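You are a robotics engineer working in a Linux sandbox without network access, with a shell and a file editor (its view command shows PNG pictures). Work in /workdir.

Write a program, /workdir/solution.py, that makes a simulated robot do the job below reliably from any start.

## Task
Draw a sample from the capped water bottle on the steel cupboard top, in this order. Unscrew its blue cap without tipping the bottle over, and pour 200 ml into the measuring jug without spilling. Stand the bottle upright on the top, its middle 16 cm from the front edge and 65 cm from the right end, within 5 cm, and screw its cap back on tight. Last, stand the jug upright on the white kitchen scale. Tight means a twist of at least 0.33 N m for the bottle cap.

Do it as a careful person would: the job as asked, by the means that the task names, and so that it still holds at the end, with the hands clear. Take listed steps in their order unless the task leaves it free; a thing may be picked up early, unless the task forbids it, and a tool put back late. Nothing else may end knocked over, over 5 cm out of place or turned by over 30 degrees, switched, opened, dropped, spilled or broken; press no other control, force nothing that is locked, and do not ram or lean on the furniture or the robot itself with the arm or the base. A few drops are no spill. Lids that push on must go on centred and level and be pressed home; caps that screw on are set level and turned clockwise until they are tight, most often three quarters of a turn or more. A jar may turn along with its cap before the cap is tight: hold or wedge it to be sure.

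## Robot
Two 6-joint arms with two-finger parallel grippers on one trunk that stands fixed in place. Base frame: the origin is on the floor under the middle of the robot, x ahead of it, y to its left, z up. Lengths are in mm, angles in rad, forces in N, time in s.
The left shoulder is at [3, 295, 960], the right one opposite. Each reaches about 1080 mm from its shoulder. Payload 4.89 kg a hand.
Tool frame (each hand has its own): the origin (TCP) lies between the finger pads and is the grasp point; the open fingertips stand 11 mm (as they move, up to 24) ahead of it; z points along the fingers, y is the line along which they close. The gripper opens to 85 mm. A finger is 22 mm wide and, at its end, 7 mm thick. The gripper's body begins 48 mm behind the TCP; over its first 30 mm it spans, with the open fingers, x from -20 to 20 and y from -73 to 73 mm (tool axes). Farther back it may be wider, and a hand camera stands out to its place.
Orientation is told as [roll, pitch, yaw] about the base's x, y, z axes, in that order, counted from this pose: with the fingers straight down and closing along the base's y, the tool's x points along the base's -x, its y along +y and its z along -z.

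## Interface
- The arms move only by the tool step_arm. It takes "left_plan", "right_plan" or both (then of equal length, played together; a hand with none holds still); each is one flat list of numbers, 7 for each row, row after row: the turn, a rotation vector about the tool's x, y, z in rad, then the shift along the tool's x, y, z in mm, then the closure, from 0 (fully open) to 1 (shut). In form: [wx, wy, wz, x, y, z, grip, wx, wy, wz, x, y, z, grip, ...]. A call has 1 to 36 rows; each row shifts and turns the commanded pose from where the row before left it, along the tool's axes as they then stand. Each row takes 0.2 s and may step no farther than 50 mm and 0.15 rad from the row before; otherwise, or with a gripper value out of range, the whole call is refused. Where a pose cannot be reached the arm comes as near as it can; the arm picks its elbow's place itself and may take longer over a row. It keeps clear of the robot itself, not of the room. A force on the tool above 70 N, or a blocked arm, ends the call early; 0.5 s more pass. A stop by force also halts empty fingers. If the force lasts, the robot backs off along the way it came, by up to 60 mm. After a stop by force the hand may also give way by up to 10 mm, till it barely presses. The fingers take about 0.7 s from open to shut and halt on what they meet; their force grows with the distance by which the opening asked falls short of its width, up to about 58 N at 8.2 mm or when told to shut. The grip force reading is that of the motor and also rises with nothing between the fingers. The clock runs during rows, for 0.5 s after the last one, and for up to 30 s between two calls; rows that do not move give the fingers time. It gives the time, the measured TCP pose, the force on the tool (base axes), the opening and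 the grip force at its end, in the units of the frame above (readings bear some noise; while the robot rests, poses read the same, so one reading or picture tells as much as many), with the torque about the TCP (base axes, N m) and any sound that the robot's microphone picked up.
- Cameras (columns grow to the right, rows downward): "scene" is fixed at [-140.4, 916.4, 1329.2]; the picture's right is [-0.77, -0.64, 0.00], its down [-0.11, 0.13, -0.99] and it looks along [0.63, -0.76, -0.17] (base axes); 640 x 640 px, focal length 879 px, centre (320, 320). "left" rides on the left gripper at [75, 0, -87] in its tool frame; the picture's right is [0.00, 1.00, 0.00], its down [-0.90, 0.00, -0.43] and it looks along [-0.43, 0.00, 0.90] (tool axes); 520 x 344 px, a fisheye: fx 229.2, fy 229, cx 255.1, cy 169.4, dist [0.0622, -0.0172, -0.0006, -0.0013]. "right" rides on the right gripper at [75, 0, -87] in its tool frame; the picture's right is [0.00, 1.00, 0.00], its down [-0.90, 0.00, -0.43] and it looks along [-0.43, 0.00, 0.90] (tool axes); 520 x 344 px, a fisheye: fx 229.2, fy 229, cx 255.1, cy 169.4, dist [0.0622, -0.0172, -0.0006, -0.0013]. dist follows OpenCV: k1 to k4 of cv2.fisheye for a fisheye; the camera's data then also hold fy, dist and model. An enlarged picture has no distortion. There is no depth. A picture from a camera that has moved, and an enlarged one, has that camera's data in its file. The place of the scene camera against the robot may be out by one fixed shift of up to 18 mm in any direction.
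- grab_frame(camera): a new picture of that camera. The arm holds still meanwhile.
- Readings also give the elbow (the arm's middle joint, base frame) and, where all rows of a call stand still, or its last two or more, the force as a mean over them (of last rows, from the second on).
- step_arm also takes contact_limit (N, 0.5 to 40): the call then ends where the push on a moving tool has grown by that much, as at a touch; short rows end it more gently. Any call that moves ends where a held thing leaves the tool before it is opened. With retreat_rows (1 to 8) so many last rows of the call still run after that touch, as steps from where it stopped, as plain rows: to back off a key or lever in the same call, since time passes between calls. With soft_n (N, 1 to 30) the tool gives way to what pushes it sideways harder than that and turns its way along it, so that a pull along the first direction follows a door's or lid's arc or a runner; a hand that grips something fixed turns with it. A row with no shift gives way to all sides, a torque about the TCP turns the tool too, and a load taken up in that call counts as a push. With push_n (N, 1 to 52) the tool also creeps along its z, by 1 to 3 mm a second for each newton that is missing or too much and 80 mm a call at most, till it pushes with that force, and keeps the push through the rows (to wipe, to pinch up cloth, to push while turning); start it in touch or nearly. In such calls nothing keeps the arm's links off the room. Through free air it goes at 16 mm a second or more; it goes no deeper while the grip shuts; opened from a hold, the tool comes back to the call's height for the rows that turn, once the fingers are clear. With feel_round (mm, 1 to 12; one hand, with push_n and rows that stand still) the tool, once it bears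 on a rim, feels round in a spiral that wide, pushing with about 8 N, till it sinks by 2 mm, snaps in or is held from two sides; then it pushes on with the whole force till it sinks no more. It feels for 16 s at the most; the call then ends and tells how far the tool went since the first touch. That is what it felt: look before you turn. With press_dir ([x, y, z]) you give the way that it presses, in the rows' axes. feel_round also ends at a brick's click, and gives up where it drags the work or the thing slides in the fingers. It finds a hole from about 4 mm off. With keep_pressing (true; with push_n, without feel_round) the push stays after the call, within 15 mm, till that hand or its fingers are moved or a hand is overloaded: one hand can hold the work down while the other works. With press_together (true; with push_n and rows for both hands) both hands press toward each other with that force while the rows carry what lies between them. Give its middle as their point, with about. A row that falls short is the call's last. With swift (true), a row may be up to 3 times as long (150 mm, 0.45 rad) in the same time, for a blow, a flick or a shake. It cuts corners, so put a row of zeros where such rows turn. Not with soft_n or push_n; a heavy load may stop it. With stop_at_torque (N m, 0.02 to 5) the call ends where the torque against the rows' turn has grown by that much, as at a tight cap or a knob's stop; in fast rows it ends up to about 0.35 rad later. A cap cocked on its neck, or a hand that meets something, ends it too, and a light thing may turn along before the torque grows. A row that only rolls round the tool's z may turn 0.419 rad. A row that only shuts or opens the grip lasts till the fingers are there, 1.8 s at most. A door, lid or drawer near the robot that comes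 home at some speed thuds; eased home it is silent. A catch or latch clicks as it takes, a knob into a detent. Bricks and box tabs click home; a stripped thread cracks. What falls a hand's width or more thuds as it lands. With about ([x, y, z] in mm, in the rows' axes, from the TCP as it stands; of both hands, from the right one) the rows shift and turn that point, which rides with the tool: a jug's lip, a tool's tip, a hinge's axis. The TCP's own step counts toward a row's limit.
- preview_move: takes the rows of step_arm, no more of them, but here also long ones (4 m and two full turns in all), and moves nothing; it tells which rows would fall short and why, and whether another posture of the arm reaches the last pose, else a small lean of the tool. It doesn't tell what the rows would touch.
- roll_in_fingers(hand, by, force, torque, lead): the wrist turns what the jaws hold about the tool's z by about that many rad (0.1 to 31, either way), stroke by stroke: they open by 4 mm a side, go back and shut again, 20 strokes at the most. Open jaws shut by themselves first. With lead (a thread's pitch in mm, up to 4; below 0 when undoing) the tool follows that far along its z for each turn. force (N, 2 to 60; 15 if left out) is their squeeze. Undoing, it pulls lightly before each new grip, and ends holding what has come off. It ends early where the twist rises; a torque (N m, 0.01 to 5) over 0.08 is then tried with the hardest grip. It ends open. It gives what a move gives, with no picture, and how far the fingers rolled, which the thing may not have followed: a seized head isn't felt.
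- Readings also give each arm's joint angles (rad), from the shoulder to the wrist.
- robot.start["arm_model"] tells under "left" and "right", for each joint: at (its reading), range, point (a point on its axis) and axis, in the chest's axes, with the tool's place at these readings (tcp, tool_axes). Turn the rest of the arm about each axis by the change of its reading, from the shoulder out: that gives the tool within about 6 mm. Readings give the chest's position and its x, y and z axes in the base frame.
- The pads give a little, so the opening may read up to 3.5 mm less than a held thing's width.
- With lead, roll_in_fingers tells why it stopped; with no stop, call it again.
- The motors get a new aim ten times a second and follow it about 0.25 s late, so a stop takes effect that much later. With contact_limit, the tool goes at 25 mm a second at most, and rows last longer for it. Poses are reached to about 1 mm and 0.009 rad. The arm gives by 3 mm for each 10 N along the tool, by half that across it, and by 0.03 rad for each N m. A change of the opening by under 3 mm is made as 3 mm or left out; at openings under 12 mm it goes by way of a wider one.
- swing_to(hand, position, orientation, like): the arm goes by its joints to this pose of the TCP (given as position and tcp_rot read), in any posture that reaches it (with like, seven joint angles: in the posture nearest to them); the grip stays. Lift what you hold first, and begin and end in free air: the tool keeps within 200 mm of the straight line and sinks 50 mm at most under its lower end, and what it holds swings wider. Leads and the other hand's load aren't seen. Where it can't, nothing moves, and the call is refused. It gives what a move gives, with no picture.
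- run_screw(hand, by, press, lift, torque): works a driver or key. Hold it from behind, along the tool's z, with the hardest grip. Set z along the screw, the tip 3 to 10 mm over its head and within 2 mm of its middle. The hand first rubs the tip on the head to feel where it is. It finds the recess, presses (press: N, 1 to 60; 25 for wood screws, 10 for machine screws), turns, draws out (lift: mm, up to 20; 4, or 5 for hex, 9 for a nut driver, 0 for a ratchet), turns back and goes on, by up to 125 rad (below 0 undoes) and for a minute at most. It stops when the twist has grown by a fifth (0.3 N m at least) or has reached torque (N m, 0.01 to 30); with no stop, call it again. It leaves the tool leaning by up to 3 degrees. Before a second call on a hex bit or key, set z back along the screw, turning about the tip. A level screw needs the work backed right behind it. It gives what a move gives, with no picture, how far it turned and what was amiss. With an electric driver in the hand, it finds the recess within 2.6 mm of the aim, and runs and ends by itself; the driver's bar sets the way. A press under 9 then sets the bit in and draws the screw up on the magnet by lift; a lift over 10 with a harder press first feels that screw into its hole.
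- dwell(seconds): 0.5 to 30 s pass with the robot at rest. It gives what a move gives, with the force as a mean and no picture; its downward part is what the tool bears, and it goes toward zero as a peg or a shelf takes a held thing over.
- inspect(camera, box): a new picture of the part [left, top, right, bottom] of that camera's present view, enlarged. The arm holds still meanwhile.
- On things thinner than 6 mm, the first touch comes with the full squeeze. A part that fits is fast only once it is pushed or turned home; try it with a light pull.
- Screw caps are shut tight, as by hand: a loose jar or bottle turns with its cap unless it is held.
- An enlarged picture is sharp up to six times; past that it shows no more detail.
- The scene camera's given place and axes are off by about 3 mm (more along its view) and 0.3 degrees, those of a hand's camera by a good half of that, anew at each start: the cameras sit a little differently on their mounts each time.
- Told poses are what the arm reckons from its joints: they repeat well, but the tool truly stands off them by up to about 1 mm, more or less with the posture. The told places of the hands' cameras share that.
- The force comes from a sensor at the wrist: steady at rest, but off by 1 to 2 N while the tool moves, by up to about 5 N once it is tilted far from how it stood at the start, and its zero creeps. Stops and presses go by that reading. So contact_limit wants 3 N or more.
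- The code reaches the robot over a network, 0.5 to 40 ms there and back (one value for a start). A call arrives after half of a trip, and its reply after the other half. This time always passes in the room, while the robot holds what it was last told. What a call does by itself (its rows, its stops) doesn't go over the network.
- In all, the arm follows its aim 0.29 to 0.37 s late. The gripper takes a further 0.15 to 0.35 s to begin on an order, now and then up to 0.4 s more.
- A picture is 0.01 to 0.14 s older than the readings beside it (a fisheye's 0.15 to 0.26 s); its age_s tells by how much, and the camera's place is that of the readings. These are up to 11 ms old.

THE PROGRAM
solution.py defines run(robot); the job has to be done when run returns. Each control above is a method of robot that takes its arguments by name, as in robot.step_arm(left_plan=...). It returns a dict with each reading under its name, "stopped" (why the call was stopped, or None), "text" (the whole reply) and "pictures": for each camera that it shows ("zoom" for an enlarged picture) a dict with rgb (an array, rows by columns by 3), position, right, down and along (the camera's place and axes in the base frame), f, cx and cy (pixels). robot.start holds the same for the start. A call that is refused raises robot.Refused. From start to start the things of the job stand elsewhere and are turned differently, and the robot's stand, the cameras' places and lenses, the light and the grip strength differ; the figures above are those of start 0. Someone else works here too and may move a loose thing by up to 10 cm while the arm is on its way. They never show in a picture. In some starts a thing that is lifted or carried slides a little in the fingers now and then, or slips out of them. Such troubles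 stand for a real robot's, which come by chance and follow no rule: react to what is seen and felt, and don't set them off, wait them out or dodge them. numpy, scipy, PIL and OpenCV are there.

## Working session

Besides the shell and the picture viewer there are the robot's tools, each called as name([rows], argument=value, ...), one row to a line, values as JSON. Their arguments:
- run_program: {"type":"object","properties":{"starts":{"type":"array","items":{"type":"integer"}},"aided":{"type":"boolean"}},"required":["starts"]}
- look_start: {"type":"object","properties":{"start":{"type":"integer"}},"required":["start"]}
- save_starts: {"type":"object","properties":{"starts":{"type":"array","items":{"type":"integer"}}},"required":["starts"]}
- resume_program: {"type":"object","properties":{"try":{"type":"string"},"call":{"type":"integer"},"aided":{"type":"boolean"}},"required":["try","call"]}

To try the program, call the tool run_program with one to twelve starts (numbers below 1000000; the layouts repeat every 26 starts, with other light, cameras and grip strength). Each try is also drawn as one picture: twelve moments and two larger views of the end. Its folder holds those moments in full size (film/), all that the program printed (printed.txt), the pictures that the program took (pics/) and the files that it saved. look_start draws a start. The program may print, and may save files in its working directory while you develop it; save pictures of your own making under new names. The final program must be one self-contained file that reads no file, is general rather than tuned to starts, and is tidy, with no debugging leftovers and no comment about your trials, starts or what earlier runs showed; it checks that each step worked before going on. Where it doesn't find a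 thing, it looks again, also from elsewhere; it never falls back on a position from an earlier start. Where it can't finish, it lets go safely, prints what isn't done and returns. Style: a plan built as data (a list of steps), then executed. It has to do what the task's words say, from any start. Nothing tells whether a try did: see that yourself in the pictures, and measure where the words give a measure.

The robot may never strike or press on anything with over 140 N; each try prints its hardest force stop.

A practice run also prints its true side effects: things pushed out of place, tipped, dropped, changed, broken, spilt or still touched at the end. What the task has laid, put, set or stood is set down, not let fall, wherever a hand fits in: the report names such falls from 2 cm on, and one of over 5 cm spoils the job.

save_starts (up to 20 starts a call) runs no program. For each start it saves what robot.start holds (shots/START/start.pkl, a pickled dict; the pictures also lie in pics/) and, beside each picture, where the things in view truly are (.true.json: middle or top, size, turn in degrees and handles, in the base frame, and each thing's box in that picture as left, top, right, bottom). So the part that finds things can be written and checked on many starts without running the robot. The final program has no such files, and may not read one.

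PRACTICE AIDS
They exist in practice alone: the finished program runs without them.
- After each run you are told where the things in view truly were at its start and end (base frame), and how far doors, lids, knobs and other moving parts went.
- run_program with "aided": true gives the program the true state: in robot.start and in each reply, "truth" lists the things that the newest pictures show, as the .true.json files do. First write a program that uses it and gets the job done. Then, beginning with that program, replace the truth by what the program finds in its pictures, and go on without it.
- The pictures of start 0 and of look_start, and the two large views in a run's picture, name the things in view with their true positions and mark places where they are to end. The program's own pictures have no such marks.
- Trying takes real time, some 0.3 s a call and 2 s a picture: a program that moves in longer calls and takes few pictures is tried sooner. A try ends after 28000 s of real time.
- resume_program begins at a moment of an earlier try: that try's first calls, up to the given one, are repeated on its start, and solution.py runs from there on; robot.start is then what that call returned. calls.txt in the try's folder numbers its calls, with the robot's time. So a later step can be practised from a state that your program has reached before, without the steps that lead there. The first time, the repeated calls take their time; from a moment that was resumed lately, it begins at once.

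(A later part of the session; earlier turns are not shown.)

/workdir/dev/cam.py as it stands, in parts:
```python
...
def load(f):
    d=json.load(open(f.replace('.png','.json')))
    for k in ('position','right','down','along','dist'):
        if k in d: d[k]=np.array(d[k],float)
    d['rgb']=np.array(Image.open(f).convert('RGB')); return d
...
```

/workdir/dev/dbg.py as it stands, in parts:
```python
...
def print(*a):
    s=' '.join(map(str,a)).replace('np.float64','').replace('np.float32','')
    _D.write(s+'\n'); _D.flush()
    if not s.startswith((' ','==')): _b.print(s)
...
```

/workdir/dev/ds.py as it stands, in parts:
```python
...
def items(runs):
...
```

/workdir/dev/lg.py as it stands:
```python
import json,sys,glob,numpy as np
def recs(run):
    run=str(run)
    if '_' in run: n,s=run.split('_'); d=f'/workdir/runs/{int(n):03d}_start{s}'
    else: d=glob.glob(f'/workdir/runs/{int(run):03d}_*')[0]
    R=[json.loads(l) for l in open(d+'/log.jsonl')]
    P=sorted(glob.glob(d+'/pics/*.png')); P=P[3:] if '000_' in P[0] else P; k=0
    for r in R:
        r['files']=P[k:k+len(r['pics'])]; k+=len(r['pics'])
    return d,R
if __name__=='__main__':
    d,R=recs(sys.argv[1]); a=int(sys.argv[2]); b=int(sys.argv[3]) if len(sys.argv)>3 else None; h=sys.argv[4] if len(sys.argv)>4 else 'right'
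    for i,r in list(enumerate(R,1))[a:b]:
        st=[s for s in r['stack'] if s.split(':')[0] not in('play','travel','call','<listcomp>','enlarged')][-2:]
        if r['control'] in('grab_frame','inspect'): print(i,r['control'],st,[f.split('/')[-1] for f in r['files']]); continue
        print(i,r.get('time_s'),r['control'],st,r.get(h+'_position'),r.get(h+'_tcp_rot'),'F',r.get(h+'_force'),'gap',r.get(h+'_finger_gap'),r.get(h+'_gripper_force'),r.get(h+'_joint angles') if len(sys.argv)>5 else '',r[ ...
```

View /tmp/a.png

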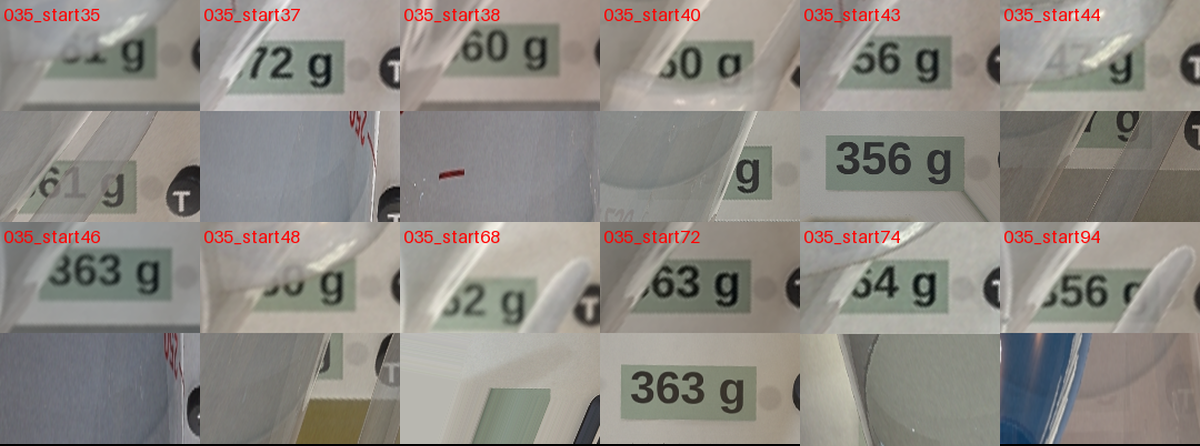

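View /workdir/runs/035_start40/film.png

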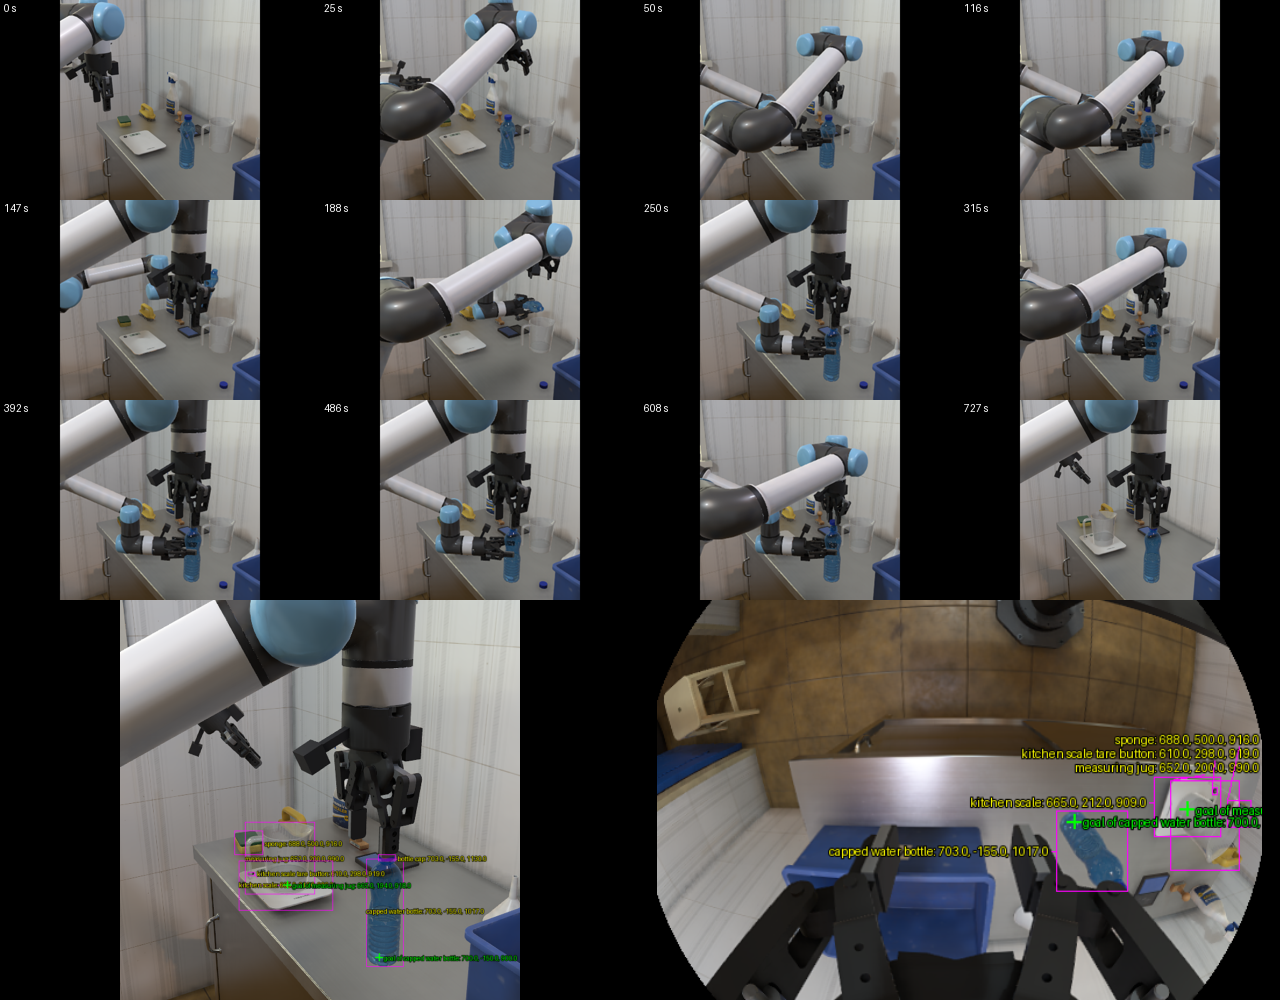

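```bash
cd /workdir/dev; python lg.py 35_40 95 135 left | cut -c1-260; echo; python lg.py 35_40 178 232 left | cut -c1-250 | grep -v "inspect\|grab"
```

```text
96 233.1 step_arm ['move:413', '_count:1706'] [704.7, -143.7, 1041.8] [2.67, 1.552, -0.991] F [2.0, 1.9, 3.7] gap 49.5 29.7  []
97 234.6 step_arm ['feel:425', '_count:1706'] [704.9, -144.0, 1038.9] [2.751, 1.55, -0.911] F [2.1, 1.8, 7.1] gap 49.5 30.7  ["stopped in row 5 (left hand): the force on the tool changed by as much as was asked; the commanded pose now lies on the row's line, a
98 236.0 step_arm ['set_jaws:380', '_count:1706'] [704.8, -144.1, 1038.9] [2.747, 1.55, -0.923] F [1.9, 1.8, 6.7] gap 70.0 0.0  []
99 236.8 step_arm ['move:413', '_count:1706'] [703.4, -146.4, 1037.9] [-2.274, 1.571, 0.339] F [1.8, 1.9, 6.8] gap 70.0 0.0  []
100 238.3 step_arm ['set_jaws:380', '_count:1706'] [703.3, -146.3, 1038.0] [-2.335, 1.569, 0.279] F [1.6, 2.7, 7.1] gap 57.2 48.4  []
101 239.5 step_arm ['set_jaws:380', '_count:1706'] [703.7, -146.7, 1038.0] [-2.3, 1.569, 0.313] F [1.8, 2.2, 6.6] gap 70.4 0.0  []
102 240.7 step_arm ['move:413', '_count:1706'] [704.1, -146.9, 1037.4] [-2.266, 1.569, 0.491] F [1.8, 2.4, 6.2] gap 70.4 0.0  []
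103 242.6 step_arm ['set_jaws:380', '_count:1706'] [704.0, -146.7, 1037.6] [-2.576, 1.569, 0.181] F [1.5, 2.8, 6.6] gap 56.8 48.1  []
104 243.8 step_arm ['set_jaws:380', '_count:1706'] [704.0, -146.7, 1037.5] [-2.529, 1.569, 0.227] F [1.7, 2.3, 6.1] gap 70.0 0.0  []
105 245.3 step_arm ['move:413', '_count:1706'] [703.4, -146.6, 1038.3] [-2.454, 1.569, 0.026] F [2.3, 2.1, 6.2] gap 70.0 0.0  []
106 246.7 step_arm ['set_jaws:380', '_count:1706'] [703.5, -146.5, 1038.5] [-2.337, 1.569, 0.141] F [3.2, 2.4, 7.4] gap 56.1 44.8  []
107 247.6 step_arm ['set_jaws:380', '_count:1706'] [703.5, -146.4, 1038.5] [-2.36, 1.569, 0.12] F [3.4, 2.4, 7.5] gap 56.1 45.2  []
108 249.0 step_arm ['set_jaws:380', '_count:1706'] [703.4, -146.3, 1038.4] [-2.364, 1.567, 0.115] F [2.6, 2.0, 6.6] gap 55.7 19.6  []
109 grab_frame ['picture:441', '_count:1706'] ['133_left.png']
110 250.1 step_arm ['set_jaws:380', '_count:1706'] [703.4, -146.3, 1038.5] [-2.281, 1.569, 0.199] F [2.1, 2.3, 6.5] gap 55.2 18.0  []
111 253.1 step_arm ['move:413', '_count:1706'] [704.1, -146.3, 1037.9] [2.152, 1.564, -1.651] F [2.1, 1.6, 6.4] gap 55.2 12.6  ['stopped in row 13 (left hand): the held thing left the tool; the commanded pose is now the measured one']
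112 253.9 step_arm ['set_jaws:380', '_count:1706'] [704.2, -146.2, 1037.8] [2.122, 1.562, -1.681] F [2.1, 2.4, 6.3] gap 55.7 15.6  []
113 257.1 step_arm ['move:413', '_count:1706'] [704.1, -146.1, 1038.0] [2.124, 1.564, -1.677] F [1.6, 2.3, 7.2] gap 53.2 4.5  []
114 258.4 step_arm ['set_jaws:380', '_count:1706'] [704.1, -146.0, 1038.0] [2.13, 1.564, -1.672] F [1.8, 1.5, 6.8] gap 84.7 0.1  []
115 260.8 step_arm ['move:413', '_count:1706'] [609.5, -72.3, 1037.8] [2.164, 1.562, -1.639] F [2.4, 1.7, 6.5] gap 85.1 0.0  []
116 262.3 step_arm ['rest_left:1095', '_count:1706'] [609.3, -71.8, 1082.5] [2.091, 1.564, -1.712] F [2.4, 1.5, 5.8] gap 84.7 0.0  []
117 265.9 step_arm ['move:413', '_count:1706'] [489.0, 191.0, 1248.9] [1.885, 1.562, -1.782] F [1.7, 1.9, 6.5] gap 85.1 0.1  []
118 266.8 step_arm ['set_jaws:380', '_count:1706'] [489.1, 191.0, 1249.0] [1.859, 1.562, -1.81] F [1.8, 1.8, 6.4] gap 85.1 0.1  []
119 269.4 step_arm ['look_from:1048', '_count:1706'] [489.1, 191.1, 1249.0] [1.857, 1.562, -1.812] F [2.2, 2.0, 6.8] gap 84.7 0.0  []
120 inspect ['close_up:450', '_count:1706'] ['146_zoom.png']
121 272.3 step_arm ['move:413', '_count:1706'] [489.0, 190.8, 1249.1] [1.871, 1.562, -1.796] F [2.1, 1.9, 6.7] gap 84.7 0.0  []
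122 275.0 step_arm ['move:413', '_count:1706'] [577.1, -71.1, 1248.6] [-0.772, 1.571, 1.846] F [1.9, 2.3, 6.4] gap 85.1 0.1  []
123 278.0 step_arm ['move:413', '_count:1706'] [577.5, -71.1, 1037.3] [-1.8, 1.571, 0.819] F [1.6, 2.3, 6.9] gap 85.1 0.0  []
124 grab_frame ['picture:441', '_count:1706'] ['150_left.png']
125 280.0 step_arm ['move:413', '_count:1706'] [648.4, -116.3, 1038.2] [-0.871, 1.571, 1.745] F [1.6, 2.7, 6.2] gap 84.7 0.0  []
126 grab_frame ['picture:441', '_count:1706'] ['153_left.png']
127 282.9 step_arm ['move:413', '_count:1706'] [704.6, -148.8, 1038.7] [-2.123, 1.571, 0.494] F [2.1, 2.5, 5.6] gap 84.7 0.1  []
128 284.3 step_arm ['set_jaws:380', '_count:1706'] [705.0, -148.6, 1037.9] [-2.885, 1.571, -0.269] F [2.1, 3.2, 6.7] gap 56.8 48.8  []
129 285.7 step_arm ['set_jaws:380', '_count:1706'] [705.0, -148.6, 1037.9] [-2.836, 1.571, -0.218] F [1.9, 2.7, 5.8] gap 70.0 0.0  []
130 286.8 step_arm ['move:413', '_count:1706'] [703.7, -148.6, 1037.6] [-1.01, 1.571, 1.745] F [1.2, 2.1, 6.4] gap 70.0 0.2  []
131 288.0 step_arm ['set_jaws:380', '_count:1706'] [703.7, -148.4, 1037.6] [-0.476, 1.571, 2.282] F [1.2, 2.4, 6.3] gap 57.2 48.4  []
132 289.3 step_arm ['set_jaws:380', '_count:1706'] [704.4, -149.0, 1037.7] [-0.571, 1.571, 2.185] F [1.3, 2.2, 6.2] gap 70.4 0.0  []
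133 290.7 step_arm ['move:413', '_count:1706'] [704.0, -148.8, 1038.1] [-2.691, 1.571, -0.209] F [2.2, 1.7, 6.5] gap 70.4 0.0  []
134 292.2 step_arm ['set_jaws:380', '_count:1706'] [704.1, -148.6, 1038.4] [-2.485, 1.571, -0.003] F [2.5, 2.7, 7.3] gap 56.1 43.9  []
135 293.0 step_arm ['set_jaws:380', '_count:1706'] [704.1, -148.6, 1038.4] [-2.463, 1.571, 0.019] F [2.7, 2.9, 7.9] gap 56.1 44.3  []

180 380.2 step_arm ['move:413', '_count:1706'] [648.3, -118.1, 1037.8] [-2.927, 1.571, -0.309] F [1.5, 2.6, 6.2] gap 85.1 0.0  []
182 383.1 step_arm ['move:413', '_count:1706'] [703.7, -149.9, 1038.0] [-2.995, 1.571, -0.377] F [1.0, 2.9, 6.4] gap 85.1 0.0  []
183 384.5 step_arm ['set_jaws:380', '_count:1706'] [703.7, -149.7, 1038.1] [-2.775, 1.569, -0.159] F [1.1, 3.4, 6.9] gap 57.2 48.5  []
184 385.8 step_arm ['set_jaws:380', '_count:1706'] [703.7, -149.7, 1038.1] [-2.746, 1.569, -0.127] F [0.6, 2.7, 6.2] gap 70.4 0.0  []
185 386.8 step_arm ['move:413', '_count:1706'] [703.3, -150.2, 1038.0] [-2.43, 1.571, 0.325] F [1.2, 3.1, 6.2] gap 70.4 0.0  []
186 388.3 step_arm ['set_jaws:380', '_count:1706'] [702.9, -150.5, 1037.9] [-2.393, 1.569, 0.361] F [1.1, 3.5, 6.5] gap 57.2 49.0  []
187 389.5 step_arm ['set_jaws:380', '_count:1706'] [702.9, -150.5, 1037.8] [-2.339, 1.569, 0.415] F [1.2, 2.9, 5.9] gap 70.4 0.1  []
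188 391.0 step_arm ['move:413', '_count:1706'] [703.3, -150.5, 1037.9] [-2.587, 1.569, -0.107] F [2.1, 2.0, 5.9] gap 70.4 0.1  []
189 392.2 step_arm ['set_jaws:380', '_count:1706'] [703.4, -150.4, 1038.3] [-2.41, 1.567, 0.069] F [2.2, 2.9, 7.0] gap 56.1 42.9  []
190 393.1 step_arm ['set_jaws:380', '_count:1706'] [703.4, -150.4, 1038.3] [-2.382, 1.567, 0.098] F [1.8, 2.9, 7.4] gap 56.1 43.3  []
191 394.5 step_arm ['set_jaws:380', '_count:1706'] [703.4, -150.2, 1038.2] [-2.59, 1.566, -0.11] F [2.2, 2.9, 8.4] gap 56.1 20.9  []
193 395.5 step_arm ['set_jaws:380', '_count:1706'] [703.4, -150.2, 1038.2] [-2.592, 1.566, -0.112] F [1.8, 2.8, 8.6] gap 56.1 20.7  []
194 398.8 step_arm ['move:413', '_count:1706'] [703.4, -150.1, 1038.2] [-2.73, 1.566, -0.25] F [2.0, 2.1, 9.0] gap 56.1 20.6  []
195 403.0 step_arm ['move:413', '_count:1706'] [703.4, -150.2, 1038.2] [-2.623, 1.565, -0.143] F [2.0, 1.8, 9.2] gap 56.1 21.3  []
197 410.7 step_arm ['move:413', '_count:1706'] [703.4, -150.3, 1038.2] [-2.625, 1.566, -0.145] F [2.4, 2.1, 9.6] gap 56.1 20.2  []
199 414.9 step_arm ['move:413', '_count:1706'] [703.4, -150.2, 1038.2] [-2.653, 1.566, -0.175] F [2.2, 2.3, 9.5] gap 56.1 20.6  []
200 416.2 step_arm ['set_jaws:380', '_count:1706'] [703.4, -150.2, 1038.2] [-2.658, 1.566, -0.178] F [2.2, 2.1, 9.3] gap 56.1 20.0  []
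201 418.6 step_arm ['look_from:1048', '_count:1706'] [703.2, -150.2, 1038.2] [-0.636, 1.567, 1.845] F [1.9, 1.9, 5.9] gap 52.8 46.1  []
203 419.4 step_arm ['look_from:1048', '_count:1706'] [703.1, -149.7, 1038.3] [-0.56, 1.569, 1.92] F [1.1, 1.8, 6.6] gap 53.7 18.1  ['stopped in row 2 (left hand): the held thing left the tool; the commanded pose is now the measured one']
204 420.6 step_arm ['set_jaws:380', '_count:1706'] [703.2, -149.5, 1038.1] [-0.166, 1.569, 2.314] F [2.1, 2.3, 6.1] gap 53.2 5.2  ['stopped in row 1 (left hand): the held thing left the tool; the commanded pose is now the measured one']
205 423.5 step_arm ['move:413', '_count:1706'] [703.1, -149.6, 1038.1] [-0.388, 1.569, 2.092] F [2.4, 2.2, 5.2] gap 53.2 4.1  []
206 424.7 step_arm ['set_jaws:380', '_count:1706'] [703.1, -149.6, 1038.2] [-0.438, 1.569, 2.04] F [2.0, 1.9, 6.0] gap 85.1 0.1  []
207 427.2 step_arm ['move:413', '_count:1706'] [608.4, -75.5, 1038.5] [-0.504, 1.569, 1.974] F [2.3, 1.6, 6.1] gap 85.1 0.1  []
208 428.6 step_arm ['rest_left:1095', '_count:1706'] [608.2, -75.3, 1083.3] [-0.328, 1.567, 2.15] F [1.9, 1.3, 5.6] gap 85.1 0.1  []
209 432.5 step_arm ['move:413', '_count:1706'] [489.9, 189.3, 1251.0] [-1.574, 1.571, 1.045] F [1.6, 1.8, 6.3] gap 85.1 0.0  []
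210 433.3 step_arm ['set_jaws:380', '_count:1706'] [490.0, 189.3, 1251.0] [-1.642, 1.571, 0.977] F [2.0, 1.9, 6.5] gap 85.1 0.1  []
211 435.9 step_arm ['look_from:1048', '_count:1706'] [489.9, 189.4, 1251.0] [-1.683, 1.571, 0.937] F [1.4, 2.4, 6.2] gap 85.1 0.0  []
213 438.9 step_arm ['move:413', '_count:1706'] [490.0, 189.2, 1251.0] [-1.669, 1.571, 0.951] F [1.3, 2.5, 6.1] gap 85.1 0.0  []
214 441.5 step_arm ['move:413', '_count:1706'] [576.2, -73.5, 1251.1] [-1.302, 1.571, 1.318] F [1.1, 2.9, 5.7] gap 85.1 0.1  []
215 444.6 step_arm ['move:413', '_count:1706'] [576.0, -73.5, 1038.4] [-1.786, 1.571, 0.834] F [1.7, 2.1, 6.6] gap 85.1 0.1  []
217 446.6 step_arm ['move:413', '_count:1706'] [646.2, -119.3, 1037.9] [-1.594, 1.571, 1.028] F [0.5, 2.5, 6.2] gap 85.1 0.0  []
219 449.5 step_arm ['move:413', '_count:1706'] [702.5, -151.7, 1037.5] [-1.718, 1.571, 0.903] F [1.1, 2.5, 6.1] gap 85.1 0.0  []
220 451.0 step_arm ['set_jaws:380', '_count:1706'] [702.6, -151.5, 1037.7] [-1.887, 1.569, 0.733] F [1.4, 3.1, 7.3] gap 57.2 49.1  []
221 452.2 step_arm ['set_jaws:380', '_count:1706'] [702.6, -151.5, 1037.7] [-1.899, 1.569, 0.72] F [1.5, 2.6, 6.3] gap 70.0 0.0  []
222 453.3 step_arm ['move:413', '_count:1706'] [702.4, -151.8, 1037.6] [-1.595, 1.569, 1.157] F [1.2, 2.4, 6.0] gap 70.0 0.0  []
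223 454.7 step_arm ['set_jaws:380', '_count:1706'] [702.3, -151.7, 1037.6] [-1.548, 1.569, 1.206] F [0.7, 3.4, 5.9] gap 57.2 48.6  []
224 456.0 step_arm ['set_jaws:380', '_count:1706'] [702.3, -151.7, 1037.5] [-1.522, 1.569, 1.232] F [1.1, 2.6, 5.6] gap 70.4 0.1  []
225 457.4 step_arm ['move:413', '_count:1706'] [702.4, -151.9, 1038.6] [-1.745, 1.569, 0.735] F [1.6, 2.0, 6.4] gap 70.4 0.1  []
226 459.5 step_arm ['set_jaws:380', '_count:1706'] [702.3, -151.7, 1037.9] [2.588, 1.567, -1.213] F [2.0, 3.1, 6.3] gap 49.5 17.5  []
227 461.1 step_arm ['set_jaws:380', '_count:1706'] [702.2, -151.8, 1038.0] [0.799, 1.569, -3.002] F [1.4, 1.9, 6.2] gap 48.4 30.3  []
229 462.1 step_arm ['set_jaws:380', '_count:1706'] [702.2, -151.8, 1038.0] [0.801, 1.569, -3.0] F [1.2, 2.1, 6.3] gap 48.4 30.1  []
230 465.4 step_arm ['move:413', '_count:1706'] [702.3, -151.7, 1038.0] [0.775, 1.569, -3.026] F [1.2, 1.8, 6.4] gap 48.4 30.0  []
231 469.6 step_arm ['move:413', '_count:1706'] [702.2, -151.8, 1038.0] [0.627, 1.569, 3.108] F [1.5, 2.0, 6.3] gap 48.4 29.9  []
```

```bash
cd /workdir/dev; cat > /tmp/q.py <<'E'
import json,glob,numpy as np
for d in sorted(glob.glob('/workdir/runs/0[23][0-9]_*')):
    try: R=[json.loads(l) for l in open(d+'/log.jsonl')]
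    except: continue
    out=[]
    for i,r in enumerate(R):
        st=[s.split(':')[0] for s in r['stack']]
        if ('grip_bottle' in st or 'adjust_grip' in st) and 'set_jaws' in st and r['left_finger_gap']<62:
            out.append('%s%s%.0f/%.0f'%('|' if 'adjust_grip' not in st else 'a','',r['left_finger_gap'],r['left_gripper_force']))
    print(d.split('/')[-1],' '.join(out))
E
python /tmp/q.py
```

```text
020_start0 
020_start9 
021_start0 |56/50 |57/58 |50/18 a48/32 |49/19 a48/29 |54/46 |55/58 |50/18 a48/32 |50/21 a48/32
021_start9 |49/29 a46/32 |48/16 a47/31 |48/16 a47/31 |48/16 a46/32
022_start1 |49/17 a48/29
022_start11 |50/33
022_start16 |50/16 a48/26 |49/17 a48/27
022_start17 |49/15 a48/26 |49/15 a48/26
022_start18 |49/28 |50/30 a47/29
022_start21 |50/24 a47/29
022_start5 |50/22 a49/36
022_start9 |50/31
023_start1 |49/17 a48/29 |49/16 a48/28
023_start11 |50/33 |50/34
023_start14 |50/28 a47/34 |48/17 a47/34
023_start17 |49/15 a48/27 |49/15 a47/29 |48/12 a47/24 a54/42
023_start18 |50/28 |48/20 a48/33 |48/19 a47/28
023_start21 |50/23 a47/29 |49/16 a48/29
023_start5 |50/22 a49/36 |50/21 a49/34
023_start9 |49/30 a47/29 |48/16 a47/29
024_start16 
025_start16 
026_start16 
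027_start15 |49/18 a48/29 |48/15 a48/24
027_start19 |56/46 |50/28 |57/49 |51/28
027_start23 |50/27 a47/29 |48/16 a47/28
027_start24 |50/24 a47/30 |49/16 a48/29
027_start25 |56/49 |57/52 |49/17 a48/28 |49/14 a48/29
027_start28 |49/21 a48/31 |49/19 a48/29
027_start29 |57/59 |50/23 a50/46 a50/23 a48/32 |55/49 |48/14 a48/34
027_start30 |51/25 a48/30 |49/15 a48/30
027_start32 |49/20 a48/35 |49/15 a47/31
027_start33 |50/20 a49/35 |49/15 a48/30
027_start34 |50/25 |50/26
027_start36 |50/27 a46/27 |48/12 a46/26 a48/10 a46/28
028_start15 
029_start15 
030_start15 
031_start15 |49/15 a47/28 |48/15 a47/24 |49/15 a47/28 |48/15 a48/24
032_start15 |49/15 a47/28 |48/14 a48/25 |48/14 a47/28 |49/13 a47/29 |48/15 a48/24 |49/14 a47/27 |48/15 a48/24 |49/14 a48/30 |48/16 a48/24
033_start15 |49/16 a47/28 |48/15 a48/25 |49/15 a47/28 |48/15 a47/28
034_start16 |50/17 a48/27 |49/16 a48/26 |50/16 a50/32
034_start42 |49/22 a48/28 |49/15 a48/25 |48/15 a47/26
034_start52 |56/44 |57/51 |50/16 a48/28 |55/45 |56/47 |50/18 a49/29
034_start54 |49/26 |48/24
034_start55 |50/29 |49/19 a47/34
034_start56 |49/34 |49/23 a46/29
034_start58 |49/17 a48/29 |54/49 |52/28 a49/29
034_start59 |49/22 a48/36 |49/16 a48/27
034_start60 |50/27 |50/26
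034_start62 |50/28 a48/30 |52/44 |50/22 a48/35
034_start64 |50/23 a49/32 |50/20 a49/31
034_start65 |50/21 a49/33 |50/21 a49/32
035_start35 |49/26 a47/24 |48/17 a46/25
035_start37 |50/28 |50/29
035_start38 |50/26 a47/28 |49/15 a47/32
035_start40 |50/23 a50/32 |57/48 |57/48 |56/45 a56/45 a56/20 |57/49 |57/48 |56/44 a56/44 a56/20 |57/48 |57/49 |56/43 a56/43 a56/21 |57/49 |57/49 |50/18 a48/30 |57/49 |57/48 |50/18 a49/28
035_start43 |49/15 a48/27 |54/60 |50/24 a48/34 |49/16 a48/28
035_start44 |50/25 |50/25
035_start46 |49/26 |49/22 a48/39 |48/15 a47/27
035_start48 |54/59 |50/24 a48/31 |54/59 |50/24
035_start68 |49/20 a48/34 |49/19 a48/31 |49/16 a48/29
035_start72 |50/22 a48/40 |49/21 a48/36 |49/17 a47/32
035_start74 |48/20 a47/31 |48/9 a46/29
035_start94 |49/18 a48/30 |49/18 a48/30 |49/16 a48/29
```

```bash
cd /workdir/dev; ls ../shots | head -40 | tr '\n' ' '; ls ../shots/0 ../shots/0/pics; cat > /tmp/q.py <<'E'
import json,glob,numpy as np
from scipy.spatial.transform import Rotation
yaw={}
for f in glob.glob('/workdir/shots/*/pics/*.true.json'):
    s=int(f.split('/')[3]); j=json.load(open(f))
    for t in (j if isinstance(j,list) else j.get('things',[])):
        if t['name']=='capped water bottle': yaw[s%26]=[v for k,v in t.items() if 'turn' in k][0]
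print(yaw)
rows=[]
for d in sorted(glob.glob('/workdir/runs/0[23][0-9]_*')):
    try: R=[json.loads(l) for l in open(d+'/log.jsonl')]
    except: continue
    s=int(d.split('start')[-1])%26
    if not any('survey' in x for x in R[0]['stack']) or s not in yaw: continue
    for i,r in enumerate(R):
        st=[s.split(':')[0] for s in r['stack']]
        if 'measure_hold' in st: break
        if 'grip_bottle' in st and 'adjust_grip' not in st and 'set_jaws' in st and r['left_finger_gap']<62:
            A=Rotation.from_euler('xyz',r['left_tcp_rot']).as_matrix()@np.diag([-1,1,-1.])
            g=np.degrees(np.arctan2(A[1,2],A[0,2]))
            rows.append(((yaw[s]-g)%180,r['left_finger_gap'],r['left_gripper_force'],d.split('/')[-1]))
for r in sorted(rows): print('%.0f'%r[0],*r[1:],'*'*(r[1]>53))
E
python /tmp/q.py
```

```text
0 1 10 11 12 13 14 15 16 17 18 19 2 20 21 22 23 24 25 26 27 28 29 3 30 31 32 33 34 35 36 37 38 39 4 5 6 7 8 9 ../shots/0:
pics
start.pkl

../shots/0/pics:
000_left.json
000_left.png
000_left.true.json
000_right.json
000_right.png
000_right.true.json
000_scene.json
000_scene.png
000_scene.true.jsonTraceback (most recent call last):
  File "/tmp/q.py", line 7, in <module>
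    if t['name']=='capped water bottle': yaw[s%26]=[v for k,v in t.items() if 'turn' in k][0]
                                                   ~~~~~~~~~~~~~~~~~~~~~~~~~~~~~~~~~~~~~~~^^^
IndexError: list index out of range
```

```bash
cd /workdir/dev; head -c 500 ../shots/0/pics/000_scene.true.json; sed -i "s/\[v for k,v in t.items() if 'turn' in k\]\[0\]/[v for k,v in t.items() if 'yaw' in k or 'turn' in k or 'deg' in k][0]/" /tmp/q.py; python /tmp/q.py
```

```text
{"time_s": 0.0, "things": [{"name": "capped water bottle", "centre": [752.0, -81.0, 1017.0], "size": [65.0, 62.0, 234.0], "yaw": -71.0, "tilt": 0, "foot_top_z": [900.0, 1134.0], "box": [265, 307, 308, 452]}, {"name": "measuring jug", "centre": [996.0, 27.0, 972.0], "size": [173.0, 120.0, 145.0], "yaw": -178.0, "tilt": 0, "foot_top_z": [900.0, 1045.0], "handles": [[916.0, 24.0, 980.0]], "box": [87, 340, 172, 441]}, {"name": "packing cupboard top", "top": [842.0, -100.0, 900.0], "size": [1390.0, 5{3: 28.0, 13: -165.0, 23: -109.0, 7: 143.0, 8: -15.0, 5: -92.0, 17: 129.0, 9: -26.0, 0: -71.0, 1: -33.0, 21: 141.0, 2: 52.0, 11: -123.0, 25: -149.0, 6: 45.0, 14: 27.0, 19: 180.0, 4: 64.0, 24: 141.0, 10: 180.0, 22: 6.0, 20: -36.0, 18: -136.0, 15: 72.0, 12: 140.0, 16: -141.0}Traceback (most recent call last):
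  File "/tmp/q.py", line 14, in <module>
    if not any('survey' in x for x in R[0]['stack']) or s not in yaw: continue
                                      ~^^^
IndexError: list index out of range
```

```bash
cd /workdir/dev; sed -i "s/if not any('survey'/if not R or not any('survey'/" /tmp/q.py; python /tmp/q.py | tail -n +2 | awk '{printf "%s:%s/%s%s  ", $1,$2,int($3),$5}'
```

```text
15:50.4/25  15:50.4/27  20:50.5/21  22:50.3/28  24:49.9/25  24:49.3/27  24:49.7/27  25:49.6/26  25:50.1/27  28:49.6/23  30:55.9/46*  36:54.3/58*  36:48.3/20  50:49.9/22  53:57.2/51*  57:50.4/22  57:50.0/28  58:50.2/29  58:56.8/58*  61:56.3/48*  69:48.7/22  69:49.2/19  69:48.8/17  69:49.7/16  69:49.0/17  69:49.7/16  75:48.9/17  75:48.7/20  77:49.2/26  77:49.1/20  87:49.5/33  87:50.0/28  87:49.5/32  94:50.9/24  94:49.3/34  101:49.7/27  102:49.3/17  118:50.4/22  118:50.4/22  131:56.8/50*  131:56.7/58*  139:55.5/49*  139:55.6/44*  142:48.8/17  142:48.8/17  144:48.8/15  144:48.8/15  144:49.2/14  147:49.6/16  147:49.6/18  169:49.5/31  170:49.6/25  170:50.0/22  171:49.8/23  171:49.6/23  171:49.8/23  173:50.2/19  173:49.2/22  174:49.6/21  174:49.3/25  174:49.3/29  174:49.2/25  174:49.3/30  
```

```bash
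cd /workdir/dev; cat > /tmp/q.py <<'E'
import json,glob,re,numpy as np
for d in sorted(glob.glob('/workdir/runs/03[45]_*')):
    R=[json.loads(l) for l in open(d+'/log.jsonl')]
    M=re.findall(r"measure_sample \(\(?([\w.]+)\)?, 'tilt', ([\d.]+), 'reckoned', \(?([-\d.]+)",open(d+'/dbg.txt').read())
    k=0; out=[]; t0=None; t=0
    for i,r in enumerate(R):
        st=[s.split(':')[0] for s in r['stack']]
        t=r.get('time_s',t)
        if 'pour_by_stages' in st and 'tilt_bottle' in st: t0=t; out.append('|')
        if 'measure_sample' in st:
            out.append('%s@%.1f(%s)'%(M[k][0],t-t0,M[k][1]) if out[-1]=='|' else '%s@%.1f'%(M[k][0],t-t0)); k+=1
    print(d.split('/')[-1][4:],' '.join(out))
E
python /tmp/q.py
```

```text
start16 | | 101.6@9.5(85.7) | 165.7@9.6(88.22) | 178.1@1.1(89.82) 181.0@2.4 207.0@4.3 207.0@10.9
start42 | 127.8@9.5(81.46) | 162.8@9.5(83.24) | 193.5@1.0(84.62) 196.3@7.5
start52 | | 110.0@9.5(83.9) | 166.6@9.5(85.96) | 176.2@1.0(87.57) 191.5@2.2 195.4@3.9 206.0@11.4
start54 | 110.9@9.5(80.42) | 171.4@9.5(82.95) | 181.9@1.0(84.27) 189.6@2.2 194.4@3.9 202.1@11.3
start55 | | 109.0@9.5(82.09) | 173.3@9.5(84.62) | 183.8@1.0(85.73) 185.8@2.3 186.7@4.1 211.8@6.3 207.0@12.6
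start56 | | 120.3@9.5(84.66) | 180.0@9.5(86.66) | 180.0@1.0(87.23) 181.9@2.3 183.8@4.0 186.7@6.2 186.7@9.0 191.5@11.8 | 187.7@1.0(87.86) 205.0@2.3 207.9@9.7
start58 | | 120.3@9.5(82.88) | 165.7@9.5(84.78) | 188.6@1.1(86.26) 194.4@2.4 197.3@9.9
start59 | | 107.2@9.5(82.75) | 161.9@9.5(85.15) | 171.4@1.0(86.53) 187.7@2.3 192.5@4.1 202.1@11.0
start60 | | 105.3@9.6(86.54) | 158.1@9.5(88.78) | 172.4@1.0(90.39) 172.4@2.3 201.2@4.1 201.2@11.9
start62 | | 110.9@9.5(84.9) | 166.6@9.5(87.17) | 183.8@1.0(88.53) 195.4@2.3 198.3@9.7
start64 | | 101.6@9.5(86.31) | 177.1@9.5(89.06) | 182.9@1.0(90.21) 188.6@2.1 195.4@3.9 200.2@11.6
start65 | | 110.9@9.6(83.33) | 160.9@9.5(85.56) | 179.1@1.0(87.28) 184.8@2.3 185.8@4.2 206.0@6.4 209.9@13.8
start35 | | 115.6@9.5(83.97) | 174.3@9.5(86.14) | 184.8@1.0(87.24) 182.9@2.2 183.8@3.9 202.1@6.1 203.1@13.3
start37 | 110.0@9.5(81.39) | 165.7@9.6(83.85) | 179.1@1.0(85.4) 181.9@2.2 190.6@3.9 202.1@6.1 208.9@13.2
start38 | 107.2@9.5(82.24) | 166.6@9.5(84.66) | 185.8@1.0(86.04) 185.8@2.2 190.6@3.9 196.3@6.1 198.3@13.3
start40 | | 103.4@9.6(82.4) | 159.0@9.5(84.81) | 167.6@1.0(86.24) 173.3@2.2 188.6@4.0 189.6@6.2 194.4@9.0 202.1@16.6
start43 | 111.8@9.5(80.98) | 172.4@9.5(83.51) | 181.0@1.1(84.48) 190.6@2.3 198.3@4.1 187.7@11.2
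start44 | | 135.3@9.5(81.36) | 170.4@9.5(82.85) | 183.8@1.0(84.05) 195.4@2.2 193.5@9.5
start46 | | 119.3@9.5(85.28) | 167.6@9.6(87.03) | 175.2@1.0(88.48) 181.9@2.2 201.2@4.0 205.0@11.8
start48 | | 110.0@9.5(81.46) | 180.0@9.5(83.92) | 184.8@1.0(84.72) 184.8@2.3 187.7@4.0 189.6@6.2 197.3@9.0 201.2@16.1
start68 | | | 100.6@9.5(81.02) | 158.1@9.5(83.77) | 179.1@1.0(85.59) 178.1@2.2 199.2@3.9 203.1@10.5
start72 | | 106.2@9.5(85.05) | 176.2@9.5(87.4) | 182.9@1.1(88.37) 185.8@2.3 186.7@3.9 192.5@6.2 197.3@13.4
start74 | | 96.9@9.5(85.66) | 173.3@9.5(88.36) | 189.6@1.0(89.41) 179.1@2.2 212.8@4.0 206.0@11.5
start94 | 100.6@9.5(81.7) | 164.7@9.6(84.5) | 193.5@1.0(85.93) 195.4@7.5
```

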